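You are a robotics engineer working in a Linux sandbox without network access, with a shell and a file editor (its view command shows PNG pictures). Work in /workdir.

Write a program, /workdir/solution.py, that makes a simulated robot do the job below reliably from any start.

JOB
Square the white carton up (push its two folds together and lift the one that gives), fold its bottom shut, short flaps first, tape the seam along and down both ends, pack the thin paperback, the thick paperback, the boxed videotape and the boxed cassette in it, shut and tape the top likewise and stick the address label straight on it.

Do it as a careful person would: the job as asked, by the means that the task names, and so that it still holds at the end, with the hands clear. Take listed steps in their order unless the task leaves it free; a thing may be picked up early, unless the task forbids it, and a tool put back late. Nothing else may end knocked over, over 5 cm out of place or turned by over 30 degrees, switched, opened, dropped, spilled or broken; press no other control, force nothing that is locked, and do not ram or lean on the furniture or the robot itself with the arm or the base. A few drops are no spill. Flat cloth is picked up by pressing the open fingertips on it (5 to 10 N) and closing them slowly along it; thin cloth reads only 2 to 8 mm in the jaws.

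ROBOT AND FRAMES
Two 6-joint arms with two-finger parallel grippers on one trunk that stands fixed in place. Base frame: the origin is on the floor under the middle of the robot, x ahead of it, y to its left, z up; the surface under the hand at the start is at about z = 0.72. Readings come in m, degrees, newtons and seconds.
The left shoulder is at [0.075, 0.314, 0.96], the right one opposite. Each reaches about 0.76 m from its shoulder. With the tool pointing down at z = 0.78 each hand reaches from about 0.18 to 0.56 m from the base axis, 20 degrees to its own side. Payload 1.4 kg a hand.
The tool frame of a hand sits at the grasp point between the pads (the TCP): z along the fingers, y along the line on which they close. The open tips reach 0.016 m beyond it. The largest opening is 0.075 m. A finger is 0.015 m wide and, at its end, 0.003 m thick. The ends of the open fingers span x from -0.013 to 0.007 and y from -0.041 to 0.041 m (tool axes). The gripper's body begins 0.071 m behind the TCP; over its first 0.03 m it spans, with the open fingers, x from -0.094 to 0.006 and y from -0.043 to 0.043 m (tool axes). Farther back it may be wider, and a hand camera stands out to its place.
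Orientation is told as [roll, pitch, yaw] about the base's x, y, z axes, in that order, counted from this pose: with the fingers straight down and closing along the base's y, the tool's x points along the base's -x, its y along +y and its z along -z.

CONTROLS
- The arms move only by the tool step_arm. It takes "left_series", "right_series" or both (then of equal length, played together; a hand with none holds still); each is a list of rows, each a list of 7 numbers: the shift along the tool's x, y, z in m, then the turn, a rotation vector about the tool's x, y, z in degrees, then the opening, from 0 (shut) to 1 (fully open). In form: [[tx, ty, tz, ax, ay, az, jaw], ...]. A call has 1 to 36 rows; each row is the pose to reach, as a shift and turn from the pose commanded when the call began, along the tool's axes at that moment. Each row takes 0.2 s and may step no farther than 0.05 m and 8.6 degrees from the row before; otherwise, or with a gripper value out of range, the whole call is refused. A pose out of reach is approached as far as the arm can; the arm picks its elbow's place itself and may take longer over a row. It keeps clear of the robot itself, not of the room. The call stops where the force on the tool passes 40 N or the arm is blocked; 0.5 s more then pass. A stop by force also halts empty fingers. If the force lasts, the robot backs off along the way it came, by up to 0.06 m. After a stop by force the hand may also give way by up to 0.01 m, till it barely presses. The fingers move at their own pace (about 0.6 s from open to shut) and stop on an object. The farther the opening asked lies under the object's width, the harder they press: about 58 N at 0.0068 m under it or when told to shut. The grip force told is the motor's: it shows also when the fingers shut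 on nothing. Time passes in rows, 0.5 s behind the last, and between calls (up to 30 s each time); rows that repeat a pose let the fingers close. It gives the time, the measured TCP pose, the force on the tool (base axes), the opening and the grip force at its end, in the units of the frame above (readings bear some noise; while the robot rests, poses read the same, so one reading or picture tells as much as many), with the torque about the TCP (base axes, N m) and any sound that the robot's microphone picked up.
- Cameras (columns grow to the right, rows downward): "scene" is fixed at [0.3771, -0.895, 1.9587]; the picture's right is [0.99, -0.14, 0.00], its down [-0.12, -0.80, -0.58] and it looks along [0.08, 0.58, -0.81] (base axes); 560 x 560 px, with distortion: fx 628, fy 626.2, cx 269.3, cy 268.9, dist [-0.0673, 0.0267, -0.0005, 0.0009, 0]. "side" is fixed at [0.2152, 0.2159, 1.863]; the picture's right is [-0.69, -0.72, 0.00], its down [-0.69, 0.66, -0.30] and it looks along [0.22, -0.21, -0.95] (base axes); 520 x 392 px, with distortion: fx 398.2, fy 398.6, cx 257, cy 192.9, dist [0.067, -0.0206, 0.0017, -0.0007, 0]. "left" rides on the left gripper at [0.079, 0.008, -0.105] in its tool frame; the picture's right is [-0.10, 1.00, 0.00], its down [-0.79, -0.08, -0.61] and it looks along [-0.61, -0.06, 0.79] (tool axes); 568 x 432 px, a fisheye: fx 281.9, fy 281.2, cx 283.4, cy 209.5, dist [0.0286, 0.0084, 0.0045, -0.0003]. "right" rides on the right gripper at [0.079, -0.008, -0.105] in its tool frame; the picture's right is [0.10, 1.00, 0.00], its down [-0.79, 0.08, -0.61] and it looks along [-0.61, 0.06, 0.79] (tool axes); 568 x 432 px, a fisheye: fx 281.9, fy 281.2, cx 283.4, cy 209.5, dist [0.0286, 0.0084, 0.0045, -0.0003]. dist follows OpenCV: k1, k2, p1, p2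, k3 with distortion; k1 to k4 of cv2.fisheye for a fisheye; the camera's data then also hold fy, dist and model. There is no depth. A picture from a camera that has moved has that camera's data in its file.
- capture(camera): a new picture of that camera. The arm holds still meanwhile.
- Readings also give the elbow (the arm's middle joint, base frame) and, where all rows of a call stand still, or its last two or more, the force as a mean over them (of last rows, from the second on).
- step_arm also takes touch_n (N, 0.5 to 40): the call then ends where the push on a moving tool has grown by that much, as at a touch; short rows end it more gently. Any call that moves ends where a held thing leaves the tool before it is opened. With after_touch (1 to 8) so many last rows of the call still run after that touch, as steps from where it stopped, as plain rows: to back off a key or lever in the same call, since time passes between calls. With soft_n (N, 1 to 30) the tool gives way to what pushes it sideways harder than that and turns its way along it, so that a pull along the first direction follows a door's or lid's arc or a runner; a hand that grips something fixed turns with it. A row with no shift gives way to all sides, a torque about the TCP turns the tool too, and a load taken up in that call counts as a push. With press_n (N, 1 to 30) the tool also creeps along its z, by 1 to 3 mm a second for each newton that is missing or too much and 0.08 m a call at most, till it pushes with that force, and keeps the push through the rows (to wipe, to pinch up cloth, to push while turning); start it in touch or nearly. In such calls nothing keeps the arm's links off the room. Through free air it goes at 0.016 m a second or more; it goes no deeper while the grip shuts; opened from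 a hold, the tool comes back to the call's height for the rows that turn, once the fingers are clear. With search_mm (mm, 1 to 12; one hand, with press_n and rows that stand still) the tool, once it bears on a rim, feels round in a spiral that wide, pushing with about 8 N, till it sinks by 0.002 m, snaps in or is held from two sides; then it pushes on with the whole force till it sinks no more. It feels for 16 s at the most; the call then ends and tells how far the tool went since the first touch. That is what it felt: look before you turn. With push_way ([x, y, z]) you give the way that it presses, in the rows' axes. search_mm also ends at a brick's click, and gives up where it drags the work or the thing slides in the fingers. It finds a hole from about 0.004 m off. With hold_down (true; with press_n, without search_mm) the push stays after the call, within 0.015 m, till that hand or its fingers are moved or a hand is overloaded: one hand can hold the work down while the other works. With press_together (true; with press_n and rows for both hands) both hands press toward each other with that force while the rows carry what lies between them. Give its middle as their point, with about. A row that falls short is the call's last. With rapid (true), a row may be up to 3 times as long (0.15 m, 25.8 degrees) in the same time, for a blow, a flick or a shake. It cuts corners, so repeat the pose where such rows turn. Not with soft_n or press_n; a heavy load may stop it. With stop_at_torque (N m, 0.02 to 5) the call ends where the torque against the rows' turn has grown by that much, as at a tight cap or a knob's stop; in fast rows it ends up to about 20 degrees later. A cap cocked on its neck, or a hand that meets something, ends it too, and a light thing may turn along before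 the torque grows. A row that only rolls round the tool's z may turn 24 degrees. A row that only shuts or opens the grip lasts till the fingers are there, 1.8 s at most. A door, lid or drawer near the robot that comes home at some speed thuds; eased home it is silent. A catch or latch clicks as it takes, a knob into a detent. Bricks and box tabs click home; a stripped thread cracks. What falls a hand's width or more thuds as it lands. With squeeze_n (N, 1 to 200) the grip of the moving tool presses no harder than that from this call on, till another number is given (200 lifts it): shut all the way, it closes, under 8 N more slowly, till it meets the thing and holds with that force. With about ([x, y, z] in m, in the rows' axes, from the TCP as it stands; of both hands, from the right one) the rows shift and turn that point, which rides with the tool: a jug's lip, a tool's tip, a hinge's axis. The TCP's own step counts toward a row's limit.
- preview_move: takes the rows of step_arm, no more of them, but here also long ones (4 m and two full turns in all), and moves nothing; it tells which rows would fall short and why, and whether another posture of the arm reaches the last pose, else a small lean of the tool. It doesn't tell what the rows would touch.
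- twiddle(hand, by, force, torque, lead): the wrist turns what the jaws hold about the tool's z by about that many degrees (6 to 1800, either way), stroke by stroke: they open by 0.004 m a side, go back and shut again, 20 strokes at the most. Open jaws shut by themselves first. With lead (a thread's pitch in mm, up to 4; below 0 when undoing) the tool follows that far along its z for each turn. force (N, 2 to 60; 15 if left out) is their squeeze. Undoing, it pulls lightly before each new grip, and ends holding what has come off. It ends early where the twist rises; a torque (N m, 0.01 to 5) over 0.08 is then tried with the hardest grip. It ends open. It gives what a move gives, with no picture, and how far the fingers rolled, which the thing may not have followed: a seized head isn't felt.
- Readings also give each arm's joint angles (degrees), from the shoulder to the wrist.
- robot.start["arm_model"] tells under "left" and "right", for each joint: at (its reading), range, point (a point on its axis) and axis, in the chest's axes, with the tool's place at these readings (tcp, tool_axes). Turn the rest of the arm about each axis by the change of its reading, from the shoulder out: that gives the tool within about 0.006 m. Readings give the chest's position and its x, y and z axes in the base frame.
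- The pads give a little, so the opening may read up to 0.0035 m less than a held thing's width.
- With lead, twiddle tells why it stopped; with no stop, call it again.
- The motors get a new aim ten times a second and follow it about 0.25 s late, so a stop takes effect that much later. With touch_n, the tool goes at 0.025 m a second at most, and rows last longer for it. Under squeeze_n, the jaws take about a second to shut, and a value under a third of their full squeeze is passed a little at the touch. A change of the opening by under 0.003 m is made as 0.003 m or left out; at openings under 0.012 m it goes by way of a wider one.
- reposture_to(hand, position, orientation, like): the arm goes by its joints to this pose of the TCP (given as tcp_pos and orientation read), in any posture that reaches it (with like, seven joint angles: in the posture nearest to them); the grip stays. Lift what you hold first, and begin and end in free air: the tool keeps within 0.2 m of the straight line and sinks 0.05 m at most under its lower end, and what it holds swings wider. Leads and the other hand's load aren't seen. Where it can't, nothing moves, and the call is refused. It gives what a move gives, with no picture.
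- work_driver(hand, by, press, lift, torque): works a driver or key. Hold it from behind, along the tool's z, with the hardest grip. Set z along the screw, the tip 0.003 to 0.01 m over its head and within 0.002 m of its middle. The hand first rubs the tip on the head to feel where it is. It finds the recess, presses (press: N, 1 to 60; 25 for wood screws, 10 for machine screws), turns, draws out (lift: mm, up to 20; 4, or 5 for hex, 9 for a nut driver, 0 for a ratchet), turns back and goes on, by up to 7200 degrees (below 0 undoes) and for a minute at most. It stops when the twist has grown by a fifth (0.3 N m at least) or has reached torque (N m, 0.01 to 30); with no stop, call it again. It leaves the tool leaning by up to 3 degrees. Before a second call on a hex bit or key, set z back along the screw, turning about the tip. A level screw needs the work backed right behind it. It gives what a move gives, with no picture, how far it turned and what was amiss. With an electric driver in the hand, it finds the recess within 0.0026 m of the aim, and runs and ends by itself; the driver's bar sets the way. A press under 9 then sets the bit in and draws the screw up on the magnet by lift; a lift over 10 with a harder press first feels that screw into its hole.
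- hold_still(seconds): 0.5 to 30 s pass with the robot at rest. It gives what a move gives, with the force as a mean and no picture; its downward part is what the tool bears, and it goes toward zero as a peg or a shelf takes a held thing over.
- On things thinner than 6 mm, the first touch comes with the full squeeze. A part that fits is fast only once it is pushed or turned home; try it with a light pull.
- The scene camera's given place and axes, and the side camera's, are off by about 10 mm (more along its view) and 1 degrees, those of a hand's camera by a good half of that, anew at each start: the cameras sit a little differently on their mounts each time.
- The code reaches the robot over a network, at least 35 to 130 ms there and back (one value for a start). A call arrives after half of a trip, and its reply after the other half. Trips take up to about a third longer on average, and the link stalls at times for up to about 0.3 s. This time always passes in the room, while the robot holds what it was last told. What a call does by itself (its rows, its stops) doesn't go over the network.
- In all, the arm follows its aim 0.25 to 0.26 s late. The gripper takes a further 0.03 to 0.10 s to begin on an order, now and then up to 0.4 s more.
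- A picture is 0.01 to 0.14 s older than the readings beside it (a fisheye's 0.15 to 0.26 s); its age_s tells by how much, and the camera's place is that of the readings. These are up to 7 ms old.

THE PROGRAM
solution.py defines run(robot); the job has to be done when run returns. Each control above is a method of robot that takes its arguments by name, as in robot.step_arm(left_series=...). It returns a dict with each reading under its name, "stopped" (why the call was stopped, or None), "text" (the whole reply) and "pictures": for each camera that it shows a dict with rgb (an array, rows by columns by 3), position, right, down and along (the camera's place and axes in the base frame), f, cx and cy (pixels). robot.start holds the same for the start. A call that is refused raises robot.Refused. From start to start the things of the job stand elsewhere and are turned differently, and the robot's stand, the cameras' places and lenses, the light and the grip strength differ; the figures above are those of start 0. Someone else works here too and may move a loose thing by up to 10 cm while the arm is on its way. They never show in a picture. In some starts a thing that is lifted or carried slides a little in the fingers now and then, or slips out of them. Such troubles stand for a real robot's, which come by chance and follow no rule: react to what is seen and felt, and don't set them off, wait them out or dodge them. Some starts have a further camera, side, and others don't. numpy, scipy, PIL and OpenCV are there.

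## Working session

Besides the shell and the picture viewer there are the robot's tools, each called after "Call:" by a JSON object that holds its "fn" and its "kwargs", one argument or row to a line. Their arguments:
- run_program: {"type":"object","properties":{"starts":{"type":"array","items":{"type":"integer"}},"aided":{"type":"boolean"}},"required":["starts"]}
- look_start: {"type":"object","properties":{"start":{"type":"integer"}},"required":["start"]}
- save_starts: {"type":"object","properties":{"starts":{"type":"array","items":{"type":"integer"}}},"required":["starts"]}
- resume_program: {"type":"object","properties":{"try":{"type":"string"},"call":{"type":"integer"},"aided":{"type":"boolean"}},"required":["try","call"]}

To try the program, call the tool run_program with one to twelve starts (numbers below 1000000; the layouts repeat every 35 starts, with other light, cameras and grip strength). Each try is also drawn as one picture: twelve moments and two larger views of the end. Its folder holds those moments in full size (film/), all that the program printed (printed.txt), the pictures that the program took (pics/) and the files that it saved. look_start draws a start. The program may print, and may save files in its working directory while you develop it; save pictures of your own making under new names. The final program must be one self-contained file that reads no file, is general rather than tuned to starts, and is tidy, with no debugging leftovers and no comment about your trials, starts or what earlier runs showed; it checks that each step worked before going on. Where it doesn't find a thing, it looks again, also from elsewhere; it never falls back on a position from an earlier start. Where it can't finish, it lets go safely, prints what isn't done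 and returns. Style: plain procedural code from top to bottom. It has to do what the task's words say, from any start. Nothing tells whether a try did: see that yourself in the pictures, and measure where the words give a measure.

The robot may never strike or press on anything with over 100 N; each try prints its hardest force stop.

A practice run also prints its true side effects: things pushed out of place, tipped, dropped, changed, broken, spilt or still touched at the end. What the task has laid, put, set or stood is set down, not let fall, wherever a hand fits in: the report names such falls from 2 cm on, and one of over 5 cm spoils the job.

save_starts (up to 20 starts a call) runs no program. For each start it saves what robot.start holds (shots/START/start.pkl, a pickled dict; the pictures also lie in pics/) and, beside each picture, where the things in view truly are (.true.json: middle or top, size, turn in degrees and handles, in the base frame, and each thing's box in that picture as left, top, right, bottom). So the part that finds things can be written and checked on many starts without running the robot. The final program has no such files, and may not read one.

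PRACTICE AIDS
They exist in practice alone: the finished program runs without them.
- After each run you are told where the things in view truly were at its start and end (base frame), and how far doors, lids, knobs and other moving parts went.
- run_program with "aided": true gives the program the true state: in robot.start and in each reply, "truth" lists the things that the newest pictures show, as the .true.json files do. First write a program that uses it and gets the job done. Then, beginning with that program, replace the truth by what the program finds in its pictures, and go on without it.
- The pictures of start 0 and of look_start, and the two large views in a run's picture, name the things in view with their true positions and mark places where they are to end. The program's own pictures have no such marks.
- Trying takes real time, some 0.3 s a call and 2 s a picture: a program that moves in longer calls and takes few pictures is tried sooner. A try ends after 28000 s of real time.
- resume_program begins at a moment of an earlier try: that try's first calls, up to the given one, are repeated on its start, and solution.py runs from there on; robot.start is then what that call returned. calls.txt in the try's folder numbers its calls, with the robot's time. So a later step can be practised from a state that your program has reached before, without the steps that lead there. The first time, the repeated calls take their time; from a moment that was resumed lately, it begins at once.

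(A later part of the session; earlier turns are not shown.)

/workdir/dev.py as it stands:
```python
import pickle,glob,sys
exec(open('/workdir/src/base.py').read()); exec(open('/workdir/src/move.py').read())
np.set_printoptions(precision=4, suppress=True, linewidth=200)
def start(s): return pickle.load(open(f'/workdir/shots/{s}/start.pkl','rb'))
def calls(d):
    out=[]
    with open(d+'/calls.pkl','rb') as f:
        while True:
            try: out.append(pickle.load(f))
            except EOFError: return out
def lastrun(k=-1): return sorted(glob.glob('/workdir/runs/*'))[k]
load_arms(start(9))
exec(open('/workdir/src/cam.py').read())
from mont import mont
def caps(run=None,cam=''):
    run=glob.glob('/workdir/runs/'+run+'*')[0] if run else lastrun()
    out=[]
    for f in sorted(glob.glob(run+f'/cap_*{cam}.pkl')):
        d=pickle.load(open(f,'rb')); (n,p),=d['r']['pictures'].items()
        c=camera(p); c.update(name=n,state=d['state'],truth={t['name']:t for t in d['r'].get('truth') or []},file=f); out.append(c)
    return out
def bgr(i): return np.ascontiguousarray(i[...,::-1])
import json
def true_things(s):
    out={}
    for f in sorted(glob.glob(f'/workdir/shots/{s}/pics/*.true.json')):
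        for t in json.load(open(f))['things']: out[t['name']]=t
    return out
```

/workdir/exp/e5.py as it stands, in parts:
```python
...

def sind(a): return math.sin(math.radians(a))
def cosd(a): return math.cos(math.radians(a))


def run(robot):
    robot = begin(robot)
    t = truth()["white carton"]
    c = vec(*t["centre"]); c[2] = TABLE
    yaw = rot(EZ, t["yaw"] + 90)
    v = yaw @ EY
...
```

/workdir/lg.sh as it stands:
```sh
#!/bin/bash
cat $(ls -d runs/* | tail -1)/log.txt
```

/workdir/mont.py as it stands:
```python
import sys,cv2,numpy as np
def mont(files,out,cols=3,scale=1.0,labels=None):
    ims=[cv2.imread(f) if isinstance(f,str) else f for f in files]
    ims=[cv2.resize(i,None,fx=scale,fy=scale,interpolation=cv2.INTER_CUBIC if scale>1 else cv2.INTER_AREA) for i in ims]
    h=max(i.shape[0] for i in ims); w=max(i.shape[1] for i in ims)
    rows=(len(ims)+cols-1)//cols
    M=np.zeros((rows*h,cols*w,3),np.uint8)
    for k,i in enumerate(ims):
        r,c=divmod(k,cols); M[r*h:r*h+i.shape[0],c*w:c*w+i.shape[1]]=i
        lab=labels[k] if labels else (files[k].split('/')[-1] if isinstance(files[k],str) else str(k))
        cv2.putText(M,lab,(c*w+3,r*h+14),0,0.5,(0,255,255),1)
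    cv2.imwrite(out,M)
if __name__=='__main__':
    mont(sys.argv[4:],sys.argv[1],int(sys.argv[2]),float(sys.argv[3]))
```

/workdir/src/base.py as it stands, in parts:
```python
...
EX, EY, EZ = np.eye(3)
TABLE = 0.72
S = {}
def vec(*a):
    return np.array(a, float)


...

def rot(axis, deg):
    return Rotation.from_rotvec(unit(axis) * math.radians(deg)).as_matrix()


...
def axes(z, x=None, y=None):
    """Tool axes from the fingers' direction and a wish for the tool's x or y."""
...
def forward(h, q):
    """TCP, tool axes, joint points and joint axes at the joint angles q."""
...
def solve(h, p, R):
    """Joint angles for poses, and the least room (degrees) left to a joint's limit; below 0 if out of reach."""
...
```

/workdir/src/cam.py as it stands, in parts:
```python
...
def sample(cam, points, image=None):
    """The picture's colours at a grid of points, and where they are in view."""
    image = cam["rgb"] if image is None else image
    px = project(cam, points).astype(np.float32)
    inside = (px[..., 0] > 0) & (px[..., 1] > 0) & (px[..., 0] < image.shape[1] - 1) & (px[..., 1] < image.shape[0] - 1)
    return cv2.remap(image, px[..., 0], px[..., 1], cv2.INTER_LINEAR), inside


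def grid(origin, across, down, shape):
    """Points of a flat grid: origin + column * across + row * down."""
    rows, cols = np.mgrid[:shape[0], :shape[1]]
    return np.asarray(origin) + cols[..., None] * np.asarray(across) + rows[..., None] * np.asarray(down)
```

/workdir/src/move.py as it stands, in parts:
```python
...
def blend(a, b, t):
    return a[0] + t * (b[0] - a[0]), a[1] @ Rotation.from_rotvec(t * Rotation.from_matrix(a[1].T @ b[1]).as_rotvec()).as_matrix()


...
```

Call:
{"fn": "resume_program", "kwargs": {
  "try": "028_start9",
  "call": 23,
  "aided": true
}}

```text
start 9: the program ran to its end; ended at 87 s after 9 calls; force stops 3, the hardest at 57 N; side effects: none; picture: runs/029_start9/film.png
truly, at the start (base frame, m): white carton middle [0.495, 0.045, 0.722], turned -90.0 degrees; thin paperback middle [0.639, 0.417, 0.782], turned -132.0 degrees; white carton inside top [0.437, 0.045, 0.798], turned -90.0 degrees; thick paperback middle [0.601, 0.375, 0.783], turned -132.0 degrees; boxed videotape middle [0.561, 0.331, 0.78], turned -132.0 degrees; boxed cassette middle [0.525, 0.292, 0.763], turned -132.0 degrees; address label middle [0.445, -0.448, 0.803], turned -90.0 degrees; white carton back bottom flap middle [0.393, -0.105, 0.731], turned to 0.0 degrees (shut 90.0, open 0.0); white carton front bottom flap middle [0.393, 0.045, 0.722], turned to 0.0 degrees (shut 90.0, open 0.0); white carton left bottom flap middle [0.397, 0.08, 0.728], turned to 0.0 degrees (shut 90.0, open 0.0); white carton back wall middle [0.494, -0.105, 0.731], turned to 178.0 degrees (shut 90.0, open 0.0); white carton left wall middle [0.495, 0.08, 0.728], turned to 2.0 degrees (shut 90.0, open 0.0); white carton back top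 flap middle [0.596, -0.105, 0.731], turned to 0.0 degrees (shut 90.0, open 0.0); white carton front top flap middle [0.596, 0.045, 0.722], turned to 0.0 degrees (shut 90.0, open 0.0); white carton left top flap middle [0.592, 0.08, 0.728], turned to 0.0 degrees (shut 90.0, open 0.0); blue tape gun middle [0.508, -0.306, 0.757], turned 2.0 degrees
truly, at the end (base frame, m): white carton middle [0.423, -0.043, 0.722], turned -90.0 degrees; thin paperback middle [0.639, 0.417, 0.782], turned -132.0 degrees; white carton inside top [0.366, -0.043, 0.798], turned -90.0 degrees; thick paperback middle [0.601, 0.375, 0.783], turned -132.0 degrees; boxed videotape middle [0.561, 0.331, 0.78], turned -132.0 degrees; boxed cassette middle [0.525, 0.292, 0.763], turned -132.0 degrees; address label middle [0.445, -0.448, 0.803], turned -90.0 degrees; white carton right bottom flap middle [0.325, -0.154, 0.799], turned to 0.0 degrees (shut 90.0, open 0.0); white carton back bottom flap middle [0.322, -0.041, 0.875], turned to 0.0 degrees (shut 90.0, open 0.0); white carton right wall middle [0.423, -0.154, 0.799], turned to 90.4 degrees (shut 90.0, open 0.0); white carton back wall middle [0.423, -0.042, 0.875], turned to 89.6 degrees (shut 90.0, open 0.0); white carton left bottom flap middle [0.326, 0.07, 0.799], turned to -0.0 degrees (shut 90.0, open 0.0); white carton right top flap middle [0.52, -0.155, 0.799], turned to 0.0 degrees (shut 90.0, open 0.0); white carton left wall middle [0.424, 0.069, 0.799], turned to 90.4 degrees (shut 90.0, open 0.0); white carton back top flap middle [0.525, -0.042, 0.875], turned to 0.0 degrees (shut 90.0, open 0.0); blue tape gun middle [0.508, -0.306, 0.757], turned 2.0 degrees
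truly, parts that move: white carton back bottom flap turns from 90 (shut) to 0 (open) degrees: 0 at the start, 0 to 0 on the way, 0 at the end; white carton front bottom flap turns from 90 (shut) to 0 (open) degrees: 0 at the start, 0 to 0.2 on the way, 0.2 at the end; white carton left bottom flap turns from 90 (shut) to 0 (open) degrees: 0 at the start, 0 to 0 on the way, -0 at the end; white carton back wall turns from 90 (shut) to 0 (open) degrees: 178 at the start, 45 to 178 on the way, 89.6 at the end; white carton left wall turns from 90 (shut) to 0 (open) degrees: 2 at the start, 2 to 135 on the way, 90.4 at the end; white carton back top flap turns from 90 (shut) to 0 (open) degrees: 0 at the start, 0 to 0 on the way, 0 at the end; white carton front top flap turns from 90 (shut) to 0 (open) degrees: 0 at the start, 0 to 0.1 on the way, 0.1 at the end; white carton left top flap turns from 90 (shut) to 0 (open) degrees: 0 at the start, 0 to 0 on the way, -0 at the end
```

```bash
cd /workdir && ./lg.sh | cut -c1-170
```

```text
   T free t=39.9: C[0.423, -0.043, 0.722] yaw -90.0 tilt 0; bb=0 bf=0.2 bl=-0 br=0 tb=0 wb=89.6 wl=90.4
#### mark clear call 26 t 39.9
   T later t=55.6: C[0.423, -0.043, 0.722] yaw -90.0 tilt 0; bb=0 bf=0.2 bl=-0 tb=0 wb=89.6 wl=90.4
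   T later t=71.2: C[0.423, -0.043, 0.722] yaw -90.0 tilt 0; bb=0 bf=0.2 bl=-0 tb=0 wb=89.6 wl=90.4
   T later t=86.8: C[0.423, -0.043, 0.722] yaw -90.0 tilt 0; bb=0 bf=0.2 bl=-0 tb=0 wb=89.6 wl=90.4
```

```bash
cd /workdir && cat > /tmp/r3.py <<'P'
exec(open('/workdir/dev.py').read())
def grip(gamma,flip):
    g=math.radians(gamma)
    z=vec(math.cos(g),0,-math.sin(g)); y=EY*(-1 if flip else 1)
    return vec(-0.195,0.033,-0.005), np.column_stack([np.cross(y,z),y,z])
def gunpose(nose,d,beta,G):
    b=math.radians(beta)
    X=-EZ*math.cos(b)-d*math.sin(b); Y=-d*math.cos(b)+EZ*math.sin(b)
    Rg=np.column_stack([X,Y,np.cross(X,Y)])
    return nose+Rg@G[0],Rg@G[1]
def path(c,d,b1=5,b2=45):
    return [(c+s*d+dz*EZ,b) for s,dz,b in ((-0.135,-0.06,b1),(-0.122,0.012,b1),(-0.05,0.012,25),(0.05,0.012,30),(0.122,0.012,b2),(0.125,-0.055,b2),(0.14,-0.06,15))]
def test(x,y,ang,G):
    d=rot(EZ,ang)@EX
    P=[gunpose(n,d,b,G) for top in (0.935,0.858) for n,b in path(vec(x,y,top),d)]
    q,room=solve('right',np.array([p for p,R in P]),np.array([R for p,R in P]))
    return room.min()
if __name__=='__main__':
  for flip,gamma in ((1,90),(1,70),(1,55),(0,70)):
    G=grip(gamma,flip); print('flip',flip,'gamma',gamma, 'cols az',list(range(90,211,15)))
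    for x,y in ((0.36,-0.1),(0.36,0),(0.36,0.1),(0.42,-0.1),(0.42,0),(0.42,0.1),(0.48,-0.1),(0.48,0),(0.48,0.1)):
        print('  ',x,y,' '.join('%4d'%test(x,y,a,G) for a in range(90,211,15)))
P
python3 /tmp/r3.py
```

```text
flip 1 gamma 90 cols az [90, 105, 120, 135, 150, 165, 180, 195, 210]
   0.36 -0.1    2    7   17   13    4  -10  -35  -74 -100
   0.36 0  -24   13   21   22   14    9   -5  -10 -129
   0.36 0.1 -103  -52   15   29   25   16   10    0  -47
   0.42 -0.1   11   19   21   13    6   -8  -11 -121 -152
   0.42 0  -37   24   28   23   14    9   -1  -22 -181
   0.42 0.1 -116  -60   11   34   25   16    0  -51  -88
   0.48 -0.1   23   27   23   14    9   -1  -11 -176 -210
   0.48 0  -54   15   31   25   16   10  -30  -65 -239
   0.48 0.1 -134  -73    0   38   26   -1  -53  -94 -284
flip 1 gamma 70 cols az [90, 105, 120, 135, 150, 165, 180, 195, 210]
   0.36 -0.1  -66   16   21   29   22    6  -20  -69 -111
   0.36 0 -157  -70   13   29   38   23   -1  -62 -120
   0.36 0.1 -264 -158  -74    7   40   20  -32  -77 -137
   0.42 -0.1  -60   20   29   36   21    3  -59 -116 -160
   0.42 0 -149  -66   15   36   34    4  -53 -109 -173
   0.42 0.1 -255 -151  -72    9   21  -28  -69 -121 -190
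   0.48 -0.1  -67   14   36   36    8  -49 -104 -167 -215
   0.48 0 -152  -71   10   33    5  -48  -96 -160 -229
   0.48 0.1 -255 -156  -77    4  -28  -66 -112 -172 -248
flip 1 gamma 55 cols az [90, 105, 120, 135, 150, 165, 180, 195, 210]
   0.36 -0.1 -130  -66    9   27   28    2  -44  -78 -109
   0.36 0 -223 -149  -73   10   25   -8  -50  -88 -128
   0.36 0.1 -330 -247 -156  -73    4  -39  -74 -115 -160
   0.42 -0.1 -137  -64   17   28    0  -46  -83 -121 -155
   0.42 0 -232 -147  -67   17  -15  -51  -89 -132 -175
   0.42 0.1 -341 -245 -149  -66  -40  -73 -113 -158 -207
   0.48 -0.1 -149  -68   16   -5  -48  -85 -127 -170 -207
   0.48 0 -244 -151  -67  -23  -54  -91 -134 -181 -227
   0.48 0.1 -354 -249 -150  -66  -75 -113 -157 -207 -260
flip 0 gamma 70 cols az [90, 105, 120, 135, 150, 165, 180, 195, 210]
   0.36 -0.1  -59  -61  -56  -57  -48  -35  -21  -45  -88
   0.36 0  -85  -60  -55  -60  -52  -43  -30  -35  -97
   0.36 0.1 -182  -81  -61  -61  -53  -46  -37  -44 -111
   0.42 -0.1  -61  -54  -60  -52  -42  -29  -32  -92 -140
   0.42 0  -75  -61  -59  -55  -47  -38  -24  -82 -150
   0.42 0.1 -172  -73  -58  -58  -50  -43  -33  -90 -166
   0.48 -0.1  -61  -59  -56  -48  -39  -25  -77 -145 -196
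   0.48 0  -75  -60  -59  -52  -44  -35  -64 -136 -209
   0.48 0.1 -168  -77  -61  -54  -47  -40  -75 -142 -226
```

```bash
cd /workdir && cat > /tmp/r4.py <<'P'
exec(open('/tmp/r3.py').read().split("if __name__")[0])
for hx,hy in ((0.33,-0.33),(0.42,-0.33),(0.5,-0.33),(0.33,-0.2),(0.42,-0.2),(0.33,-0.45)):
  print('handle',hx,hy)
  for gamma in (60,75,90,105):
    G=grip(gamma,1); out=[]
    for yaw in (-100,-90,-80,-70,-60,-50,30,40,50,60,70,80,90,100):
        Rg=rot(EZ,yaw); q,room=solve('right',vec(hx,hy,0.755),Rg@G[1]); out.append('%4d'%max(room,-99))
    print('   g',gamma,' '.join(out))
P
echo "yaw:     -100  -90  -80  -70  -60  -50   30   40   50   60   70   80   90  100"; python3 /tmp/r4.py; python3 - <<'P'
exec(open('/workdir/dev.py').read())
for s in range(35):
    T=true_things(s)
    if 'taping board' in T and 'label feeder' in T and 'blue tape gun' in T:
        b=T['taping board']; R=rot(EZ,b['yaw']+90); c=vec(*b['centre'])
        print(s,b['centre'],b['yaw']+90,[ (R.T@(vec(*p)-c))[:2] for p in (T['label feeder']['centre'],T['address label']['centre'],T['blue tape gun']['handles'][0])],T['blue tape gun']['yaw']-b['yaw']-90)
P
```

```text
yaw:     -100  -90  -80  -70  -60  -50   30   40   50   60   70   80   90  100
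handle 0.33 -0.33
   g 60   53   46   39   28   16    3   -7    6   19   31   41   48   53   46
   g 75   46   40   30   19    8   -3  -12    0   11   22   32   42   47   51
   g 90   40   30   20   10    0  -11  -19   -8    2   13   23   33   42   44
   g 105   31   21   11    0   -9  -19  -26  -16   -6    3   13   24   34   38
handle 0.42 -0.33
   g 60   42   44   33   21    9   -2  -16   -3    9   21   32   43   43   34
   g 75   46   37   26   16    5   -6  -18   -6    4   15   26   36   46   45
   g 90   40   30   20    9    0  -11  -22  -11   -1    9   19   29   39   49
   g 105   33   22   12    2   -7  -17  -28  -18   -8    1   12   22   32   43
handle 0.5 -0.33
   g 60   27   38   30   18    6   -5  -21   -8    3   15   27   39   30   18
   g 75   36   35   25   14    3   -7  -21  -10    1   12   22   33   37   31
   g 90   39   29   19    9    0  -11  -24  -13   -3    7   17   27   37   40
   g 105   34   23   13    3   -6  -16  -29  -19   -9    1   11   21   31   42
handle 0.33 -0.2
   g 60   35   41   48   54   44   33  -47  -32  -18   -4    9   21   33   43
   g 75   49   53   53   45   35   25  -48  -35  -22   -9    2   13   24   35
   g 90   50   49   46   36   27   16  -50  -38  -27  -16   -4    5   16   26
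   g 105   41   42   38   28   17    7  -52  -42  -33  -23  -13   -3    6   17
handle 0.42 -0.2
   g 60   24   32   40   43   33   21  -43  -30  -17   -4    7   20   31   42
   g 75   38   43   46   36   26   16  -43  -31  -19   -7    3   14   25   35
   g 90   50   49   40   30   20    9  -45  -34  -23  -12   -1    8   19   29
   g 105   54   43   33   23   12    2  -48  -38  -28  -18   -8    1   11   22
handle 0.33 -0.45
   g 60   32   21    8   -4  -18  -32   18   30   41   51   46   39   33   28
   g 75   24   14    2   -9  -21  -34   11   22   33   43   52   51   47   44
   g 90   17    6   -4  -15  -26  -37    4   14   25   35   44   54   56   57
   g 105    8   -1  -12  -22  -31  -41   -3    6   16   26   37   47   47   46
2 [0.41, -0.33, 0.724] 0.0 [array([-0.039, -0.068]), array([-0.065, -0.068]), array([-0.094,  0.053])] 2.0
6 [0.431, -0.296, 0.724] 11.0 [array([-0.0379, -0.069 ]), array([-0.0643, -0.069 ]), array([-0.0948,  0.052 ])] 2.0
8 [0.462, -0.328, 0.724] -2.0 [array([-0.0396, -0.0684]), array([-0.0647, -0.0683]), array([-0.0949,  0.0527])] 2.0
13 [0.487, -0.3, 0.724] 2.0 [array([-0.0394, -0.0677]), array([-0.0654, -0.0678]), array([-0.0952,  0.0544])] 2.0
17 [0.428, -0.365, 0.724] 2.0 [array([-0.0394, -0.0677]), array([-0.0654, -0.0668]), array([-0.0932,  0.0543])] 2.0
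21 [0.485, -0.332, 0.724] 5.0 [array([-0.0391, -0.0679]), array([-0.0651, -0.0676]), array([-0.0947,  0.0535])] 2.0
28 [0.525, -0.353, 0.724] 6.0 [array([-0.0384, -0.0684]), array([-0.0644, -0.0676]), array([-0.094 ,  0.0531])] 2.0
```

```bash
cd /workdir && python3 - <<'P'
exec(open('/workdir/dev.py').read())
cs=caps('017','right'); print(len(cs))
ims=[]
for c in cs[:4]:
    g=c['truth'].get('blue tape gun'); print(c['at'],g and g['handles'],g and g['yaw'])
Rg=rot(EZ,2); h=vec(0.416,-0.327,0)
for c,z in ((cs[1],0.785),(cs[2],0.785),(cs[2],0.735),(cs[3],0.785)):
    o=h+Rg@vec(-0.08,0.10,0)+z*EZ
    im,_=sample(c,grid(o,Rg@EX*0.0005,-Rg@EY*0.0005,(400,690)))
    im=bgr(np.clip(255*(im/255.)**0.7,0,255).astype(np.uint8))
    for k in range(-1,6): cv2.line(im,(int((0.08+k*0.05)/0.0005),0),(int((0.08+k*0.05)/0.0005),400),(0,255,255),1)
    for k in range(-1,3): cv2.line(im,(0,int((0.10-k*0.05)/0.0005)),(690,int((0.10-k*0.05)/0.0005)),(0,255,255),1)
    ims.append(im)
mont(ims,'v/a.png',2,1.0,['1','2','2 low','3'])
P
```

```text
7
[ 0.4089 -0.3171  0.904 ] [[0.416, -0.327, 0.757]] 2.0
[ 0.4949 -0.3179  0.863 ] [[0.416, -0.327, 0.757]] 2.0
[ 0.5136 -0.1631  0.8408] [[0.416, -0.327, 0.757]] 2.0
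[ 0.524  -0.4887  0.851 ] [[0.416, -0.327, 0.757]] 2.0
```

View /workdir/v/a.png

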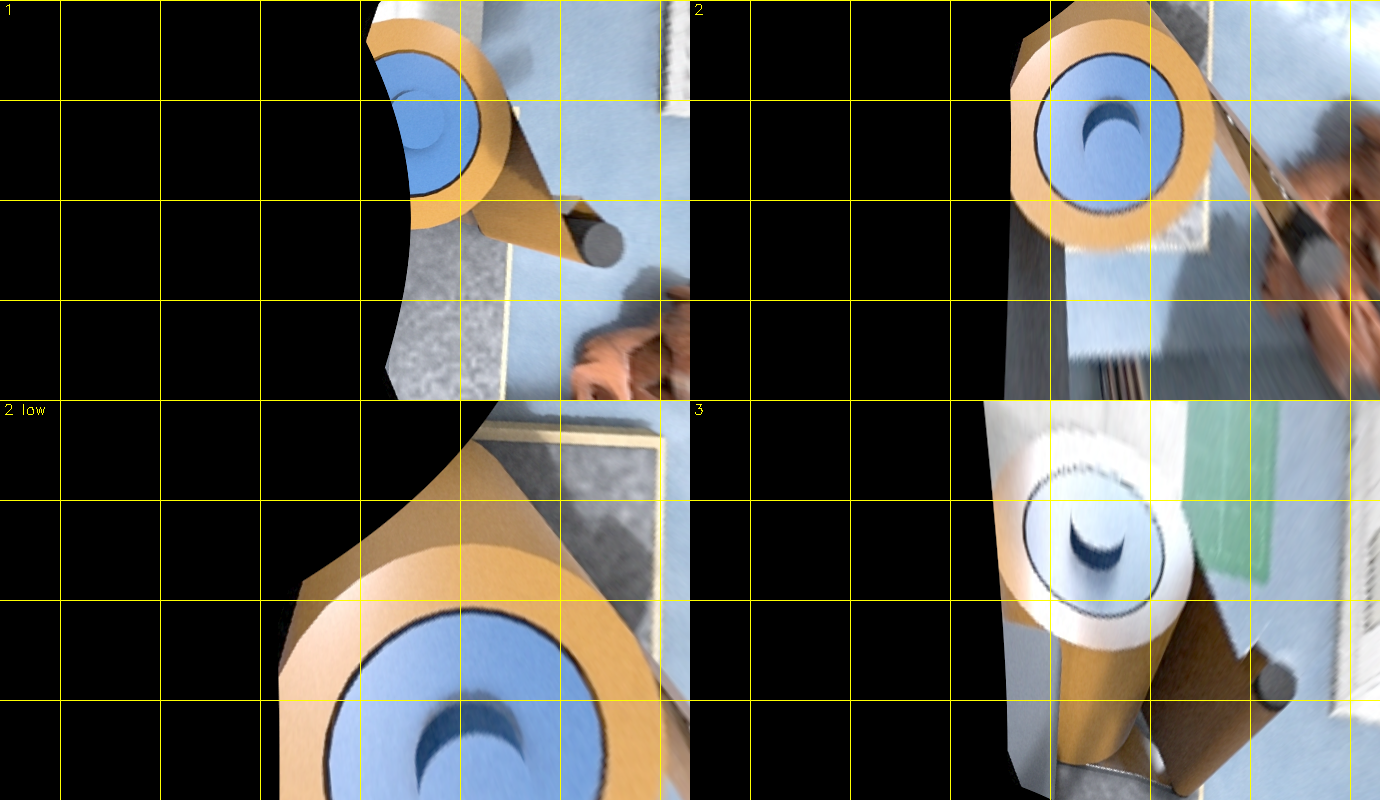

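```bash
cd /workdir && cat >> src/base.py <<'P'


# ---------------------------------------------------------------- room for a hand

def line(a, b, n, radius):
    return np.c_[np.linspace(a, b, n), np.full(n, radius)]


def hand_balls(jaw):
    """Balls (x, y, z, radius) in the tool frame that outline a hand."""
    w, parts = jaw * 0.0375, []
    for s in (-1, 1):
        for x0, x1, x2 in ((0.007, 0.007, 0.005), (0.001, -0.013, -0.035), (-0.005, -0.033, -0.075)):
            parts += [line((x0, s * (w + 0.0023), 0.016), (x1, s * (w + 0.009), -0.014), 4, 0),
                      line((x1, s * (w + 0.009), -0.014), (x2, s * (w + 0.028), -0.06), 5, 0),
                      line((x0, s * w, 0.016), (x2, s * w, -0.06), 5, 0)]
    parts += [line((-0.088, y, -0.08), (-0.008, y, -0.08), 5, 0.016) for y in (-0.03, 0, 0.03)]
    parts += [line((-0.044, 0, -0.11), (-0.044, 0, -0.19), 4, 0.032), line((0, 0, -0.124), (0.07, 0, -0.122), 6, 0.007),
              line((0.086, 0, -0.118), (0.086, 0, -0.118), 1, 0.022)]
    return np.vstack(parts)


def arm_balls(h, p, R, jaw):
    """Balls in the base frame that outline the hand, the wrist and the forearm."""
    balls = hand_balls(jaw)
    _, _, points, dirs = forward(h, solve(h, p, R)[0])
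    wrist, up = p + R @ vec(-0.044, 0, -0.166), dirs[4] * S[h]["rest"][3][4, 2]
    return np.vstack([np.c_[p + balls[:, :3] @ R.T, balls[:, 3]], line(wrist + 0.05 * up, wrist + 0.08 * up, 2, 0.045),
                      line(points[3], wrist + 0.06 * up, 3, 0.04), line(points[2], points[3], 7, 0.042)])


def box(centre, size, R=np.eye(3)):
    return np.asarray(centre, float), np.asarray(size, float) / 2, R


def gap(balls, boxes):
    """The least distance from balls to boxes; below 0 where they overlap."""
    least = 1.0
    for centre, half, R in boxes:
        q = np.abs((balls[:, :3] - centre) @ R) - half
        least = min(least, (np.linalg.norm(np.maximum(q, 0), axis=1) + np.minimum(q.max(1), 0) - balls[:, 3]).min())
    return least


def between(a, b):
    """The least distance between two sets of balls."""
    return (np.linalg.norm(a[:, None, :3] - b[None, :, :3], axis=2) - a[:, None, 3] - b[None, :, 3]).min()
P
python3 - <<'P'
s=open('/workdir/src/base.py').read()
s=s.replace('''def rot(axis, deg):''','''def sind(a):
    return math.sin(math.radians(a))


def cosd(a):
    return math.cos(math.radians(a))


def rot(axis, deg):''')
open('/workdir/src/base.py','w').write(s)
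P
cat > /tmp/r5.py <<'P'
exec(open('/workdir/dev.py').read())
def standpath(c0,yaw0,c1,az,a,side,flip):
    # carton frame: u (bottom->top), v, w (front->back); origin in the tube's middle
    R0=rot(EZ,yaw0); p0=vec(c0[0],c0[1],TABLE+0.0785)
    n=rot(EZ,az-90)@EX
    R1=np.column_stack([-EZ,np.cross(n,-EZ),n]); p1=vec(c1[0],c1[1],TABLE+0.138)
    g=vec(-0.105,side,0.0768); G=axes(rot(EZ,a)@EX,y=EZ*flip)
    A=(p0+R0@g,R0@G); B=(p1+R1@g,R1@G)
    out=[]
    for t in np.linspace(0,1,9):
        p,R=blend(A,B,t); Rc=R@G.T
        low=min((Rc@(vec(0.138,y,z)-g))[2] for y in (-.113,.113) for z in (-.08,.08))
        p=p.copy(); p[2]=max(p[2],TABLE-low+(0.02 if 0<t<1 else 0))
        out.append((p,R))
    return out
for h,aa in (('left',(-50,-40,-30,-20)),('right',(20,40))):
  for a in aa:
    for flip in (1,-1):
        r=[]
        for c0 in ((0.42,-0.04),(0.5,-0.04),(0.46,0.05)):
          for az in (120,135):
            P=standpath(c0,0,(0.44,0),az,a,0.0,flip)
            q,room=solve(h,np.array([p for p,R in P]),np.array([R for p,R in P])); r.append('%d/%d/%d'%(room[0],room.min(),room[-1]))
        print(h,a,flip,r)
P
python3 /tmp/r5.py
```

```text
left -50 1 ['-23/-23/53', '-23/-23/64', '-12/-12/53', '-12/-12/64', '-37/-37/53', '-37/-37/64']
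left -50 -1 ['-25/-32/-32', '-25/-47/-47', '-10/-32/-32', '-10/-47/-47', '-30/-32/-32', '-30/-47/-47']
left -40 1 ['-18/-18/38', '-18/-18/50', '-10/-10/38', '-10/-10/50', '-34/-34/38', '-34/-34/50']
left -40 -1 ['-26/-29/-29', '-26/-45/-45', '-13/-29/-29', '-13/-45/-45', '-35/-35/-29', '-35/-45/-45']
left -30 1 ['-13/-13/18', '-13/-13/32', '-6/-6/18', '-6/-6/32', '-29/-29/18', '-29/-29/32']
left -30 -1 ['-25/-27/-27', '-25/-44/-44', '-13/-27/-27', '-13/-44/-44', '-38/-38/-27', '-38/-44/-44']
left -20 1 ['-7/-25/-25', '-7/-7/6', '-1/-25/-25', '-1/-1/6', '-23/-25/-25', '-23/-23/6']
left -20 -1 ['-22/-27/-27', '-22/-43/-43', '-12/-27/-27', '-12/-43/-43', '-37/-37/-27', '-37/-43/-43']
right 20 1 ['-44/-73/-73', '-44/-96/-96', '-26/-73/-73', '-26/-96/-96', '-16/-73/-73', '-16/-96/-96']
right 20 -1 ['-25/-82/-82', '-25/-90/-90', '-16/-82/-82', '-16/-90/-90', '-3/-82/-82', '-3/-90/-90']
right 40 1 ['-44/-68/-68', '-44/-105/-105', '-23/-68/-68', '-23/-105/-105', '-18/-68/-68', '-18/-105/-105']
right 40 -1 ['-39/-76/-76', '-39/-101/-101', '-24/-76/-76', '-24/-101/-101', '-12/-76/-76', '-12/-101/-101']
```

```bash
cd /workdir; ls; wc -l src/*.py exp/*.py; cat mk.sh; cat src/base.py
```

```text
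dev.py
exp
last.sh
lg.sh
mk.sh
mont.py
pics
runs
shots
solution.py
src
start0
summ.py
v
  160 src/base.py
   57 src/cam.py
   99 src/dbg.py
   85 src/move.py
   39 exp/e1.py
   48 exp/e2.py
   11 exp/e3.py
    9 exp/e4.py
   62 exp/e5.py
   10 exp/e6.py
  580 total
#!/bin/bash
# usage: [RES=run:call] mk.sh exp/file.py [more src names]
f=$1; shift
cat src/base.py src/move.py > solution.py
for s in "$@"; do cat src/$s.py >> solution.py; done
cat src/dbg.py >> solution.py
if [ -n "$RES" ]; then python3 - >> solution.py <<P
import pickle,glob,base64,zlib
run,call="$RES".split(':')
d=glob.glob('runs/'+run+'*')[0]; best=None
with open(d+'/states.pkl','rb') as f:
    while True:
        try: n,st=pickle.load(f)
        except EOFError: break
        if n==int(call) and (best is None or True): best=(n,st)
assert best
print('_RESUME = "%s"'%base64.b64encode(zlib.compress(pickle.dumps(best))).decode())
P
fi
cat $f >> solution.py
python3 -c "import ast;ast.parse(open('solution.py').read())"
import math
import numpy as np
import cv2
from scipy.spatial.transform import Rotation, Slerp
from scipy.optimize import least_squares

HANDS = ("left", "right")
DOWN = np.diag([-1.0, 1.0, -1.0])
EX, EY, EZ = np.eye(3)
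TABLE = 0.72
S = {}


def vec(*a):
    return np.array(a, float)


def unit(v):
    v = np.asarray(v, float)
    return v / np.linalg.norm(v)


def sind(a):
    return math.sin(math.radians(a))


def cosd(a):
    return math.cos(math.radians(a))


def rot(axis, deg):
    return Rotation.from_rotvec(unit(axis) * math.radians(deg)).as_matrix()


def rotvec(R):
    return np.degrees(Rotation.from_matrix(R).as_rotvec())


def from_rpy(rpy):
    return Rotation.from_euler("xyz", rpy, degrees=True).as_matrix() @ DOWN


def to_rpy(R):
    return Rotation.from_matrix(R @ DOWN).as_euler("xyz", degrees=True)


def axes(z, x=None, y=None):
    """Tool axes from the fingers' direction and a wish for the tool's x or y."""
    z = unit(z)
    if x is not None:
        y = unit(np.cross(z, x))
    else:
        y = unit(np.asarray(y, float) - z * np.dot(y, z))
    return np.column_stack([np.cross(y, z), y, z])


# ---------------------------------------------------------------- arm model

JOINTS = [0, 1, 3, 4, 5, 6]


def load_arms(start):
    chest = np.array(start["chest position"])
    A = np.array(start["chest axes"]).T
    for h in HANDS:
        m = start["arm_model"][h]
        U, _, V = np.linalg.svd(A @ np.array(m["tool_axes"]).T)
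        S[h] = dict(at=np.array(m["at"])[JOINTS], range=np.array(m["range"])[JOINTS],
                    point=chest + np.array(m["point"])[JOINTS] @ A.T,
                    axis=np.array([unit(A @ m["axis"][j]) for j in JOINTS]),
                    tcp=chest + A @ m["tcp"], tool=U @ V)
        S[h]["rest"] = forward(h, vec(0, 0, 90, 0, 90, 0))


def forward(h, q):
    """TCP, tool axes, joint points and joint axes at the joint angles q."""
    m = S[h]
    R, t = np.eye(3), np.zeros(3)
    points, dirs = [], []
    for a, c, d in zip(m["axis"], m["point"], np.radians(q - m["at"])):
        points.append(R @ c + t)
        dirs.append(R @ a)
        J = cv2.Rodrigues(a * d)[0]
        t = t + R @ (c - J @ c)
        R = R @ J
    return R @ m["tcp"] + t, R @ m["tool"], np.array(points), np.array(dirs)


def solve(h, p, R):
    """Joint angles for poses, and the least room (degrees) left to a joint's limit; below 0 if out of reach."""
    m = S[h]
    tcp, R0, pts, dirs = m["rest"]
    side = dirs[0, 2]
    wrist = vec(pts[4, 0], pts[4, 1], pts[5, 2])
    W = np.asarray(p) + R @ (R0.T @ (wrist - tcp)) - pts[0]
    psi = np.arctan2(W[..., 1], W[..., 0])
    M = R @ R0.T
    c, s = np.cos(psi)[..., None], np.sin(psi)[..., None]
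    r0, r1, r2 = c * M[..., 0, :] + s * M[..., 1, :], c * M[..., 1, :] - s * M[..., 0, :], M[..., 2, :]
    pitch, yaw, roll = np.arctan2(-r2[..., 0], r0[..., 0]), np.arcsin(np.clip(r1[..., 0], -1, 1)), np.arctan2(-r1[..., 2], r1[..., 1])
    link = wrist[0] - pts[3, 0]
    x = np.hypot(W[..., 0], W[..., 1]) - link * np.cos(pitch) - (pts[1, 0] - pts[0, 0])
    z = W[..., 2] + link * np.sin(pitch) - (pts[1, 2] - pts[0, 2])
    upper, fore = pts[2, 2] - pts[1, 2], (pts[3] - pts[2])[[0, 2]]
    lower, reach = np.linalg.norm(fore), np.hypot(x, z)
    cos = (reach ** 2 - upper ** 2 - lower ** 2) / (2 * upper * lower)
    bend = np.arccos(np.clip(cos, -1, 1))
    q2 = np.arctan2(x, z) - np.arctan2(lower * np.sin(bend), upper + lower * np.cos(bend))
    q3 = bend + math.atan2(fore[1], fore[0])
    q = np.degrees(np.stack([side * psi, q2, q3, pitch - q2 - q3 + math.pi / 2, math.pi / 2 - side * yaw, side * roll], -1))
    lo, hi = m["range"].T
    room = np.minimum(np.minimum(q - lo, hi - q).min(-1), np.degrees(bend) - 20)
    return q, np.where(cos > 1, -20 - 100 * (cos - 1), room)


# ---------------------------------------------------------------- room for a hand

def line(a, b, n, radius):
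    return np.c_[np.linspace(a, b, n), np.full(n, radius)]


def hand_balls(jaw):
    """Balls (x, y, z, radius) in the tool frame that outline a hand."""
    w, parts = jaw * 0.0375, []
    for s in (-1, 1):
        for x0, x1, x2 in ((0.007, 0.007, 0.005), (0.001, -0.013, -0.035), (-0.005, -0.033, -0.075)):
            parts += [line((x0, s * (w + 0.0023), 0.016), (x1, s * (w + 0.009), -0.014), 4, 0),
                      line((x1, s * (w + 0.009), -0.014), (x2, s * (w + 0.028), -0.06), 5, 0),
                      line((x0, s * w, 0.016), (x2, s * w, -0.06), 5, 0)]
    parts += [line((-0.088, y, -0.08), (-0.008, y, -0.08), 5, 0.016) for y in (-0.03, 0, 0.03)]
    parts += [line((-0.044, 0, -0.11), (-0.044, 0, -0.19), 4, 0.032), line((0, 0, -0.124), (0.07, 0, -0.122), 6, 0.007),
              line((0.086, 0, -0.118), (0.086, 0, -0.118), 1, 0.022)]
    return np.vstack(parts)


def arm_balls(h, p, R, jaw):
    """Balls in the base frame that outline the hand, the wrist and the forearm."""
    balls = hand_balls(jaw)
    _, _, points, dirs = forward(h, solve(h, p, R)[0])
    wrist, up = p + R @ vec(-0.044, 0, -0.166), dirs[4] * S[h]["rest"][3][4, 2]
    return np.vstack([np.c_[p + balls[:, :3] @ R.T, balls[:, 3]], line(wrist + 0.05 * up, wrist + 0.08 * up, 2, 0.045),
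                      line(points[3], wrist + 0.06 * up, 3, 0.04), line(points[2], points[3], 7, 0.042)])


def box(centre, size, R=np.eye(3)):
    return np.asarray(centre, float), np.asarray(size, float) / 2, R


def gap(balls, boxes):
    """The least distance from balls to boxes; below 0 where they overlap."""
    least = 1.0
    for centre, half, R in boxes:
        q = np.abs((balls[:, :3] - centre) @ R) - half
        least = min(least, (np.linalg.norm(np.maximum(q, 0), axis=1) + np.minimum(q.max(1), 0) - balls[:, 3]).min())
    return least


def between(a, b):
    """The least distance between two sets of balls."""
    return (np.linalg.norm(a[:, None, :3] - b[None, :, :3], axis=2) - a[:, None, 3] - b[None, :, 3]).min()
```

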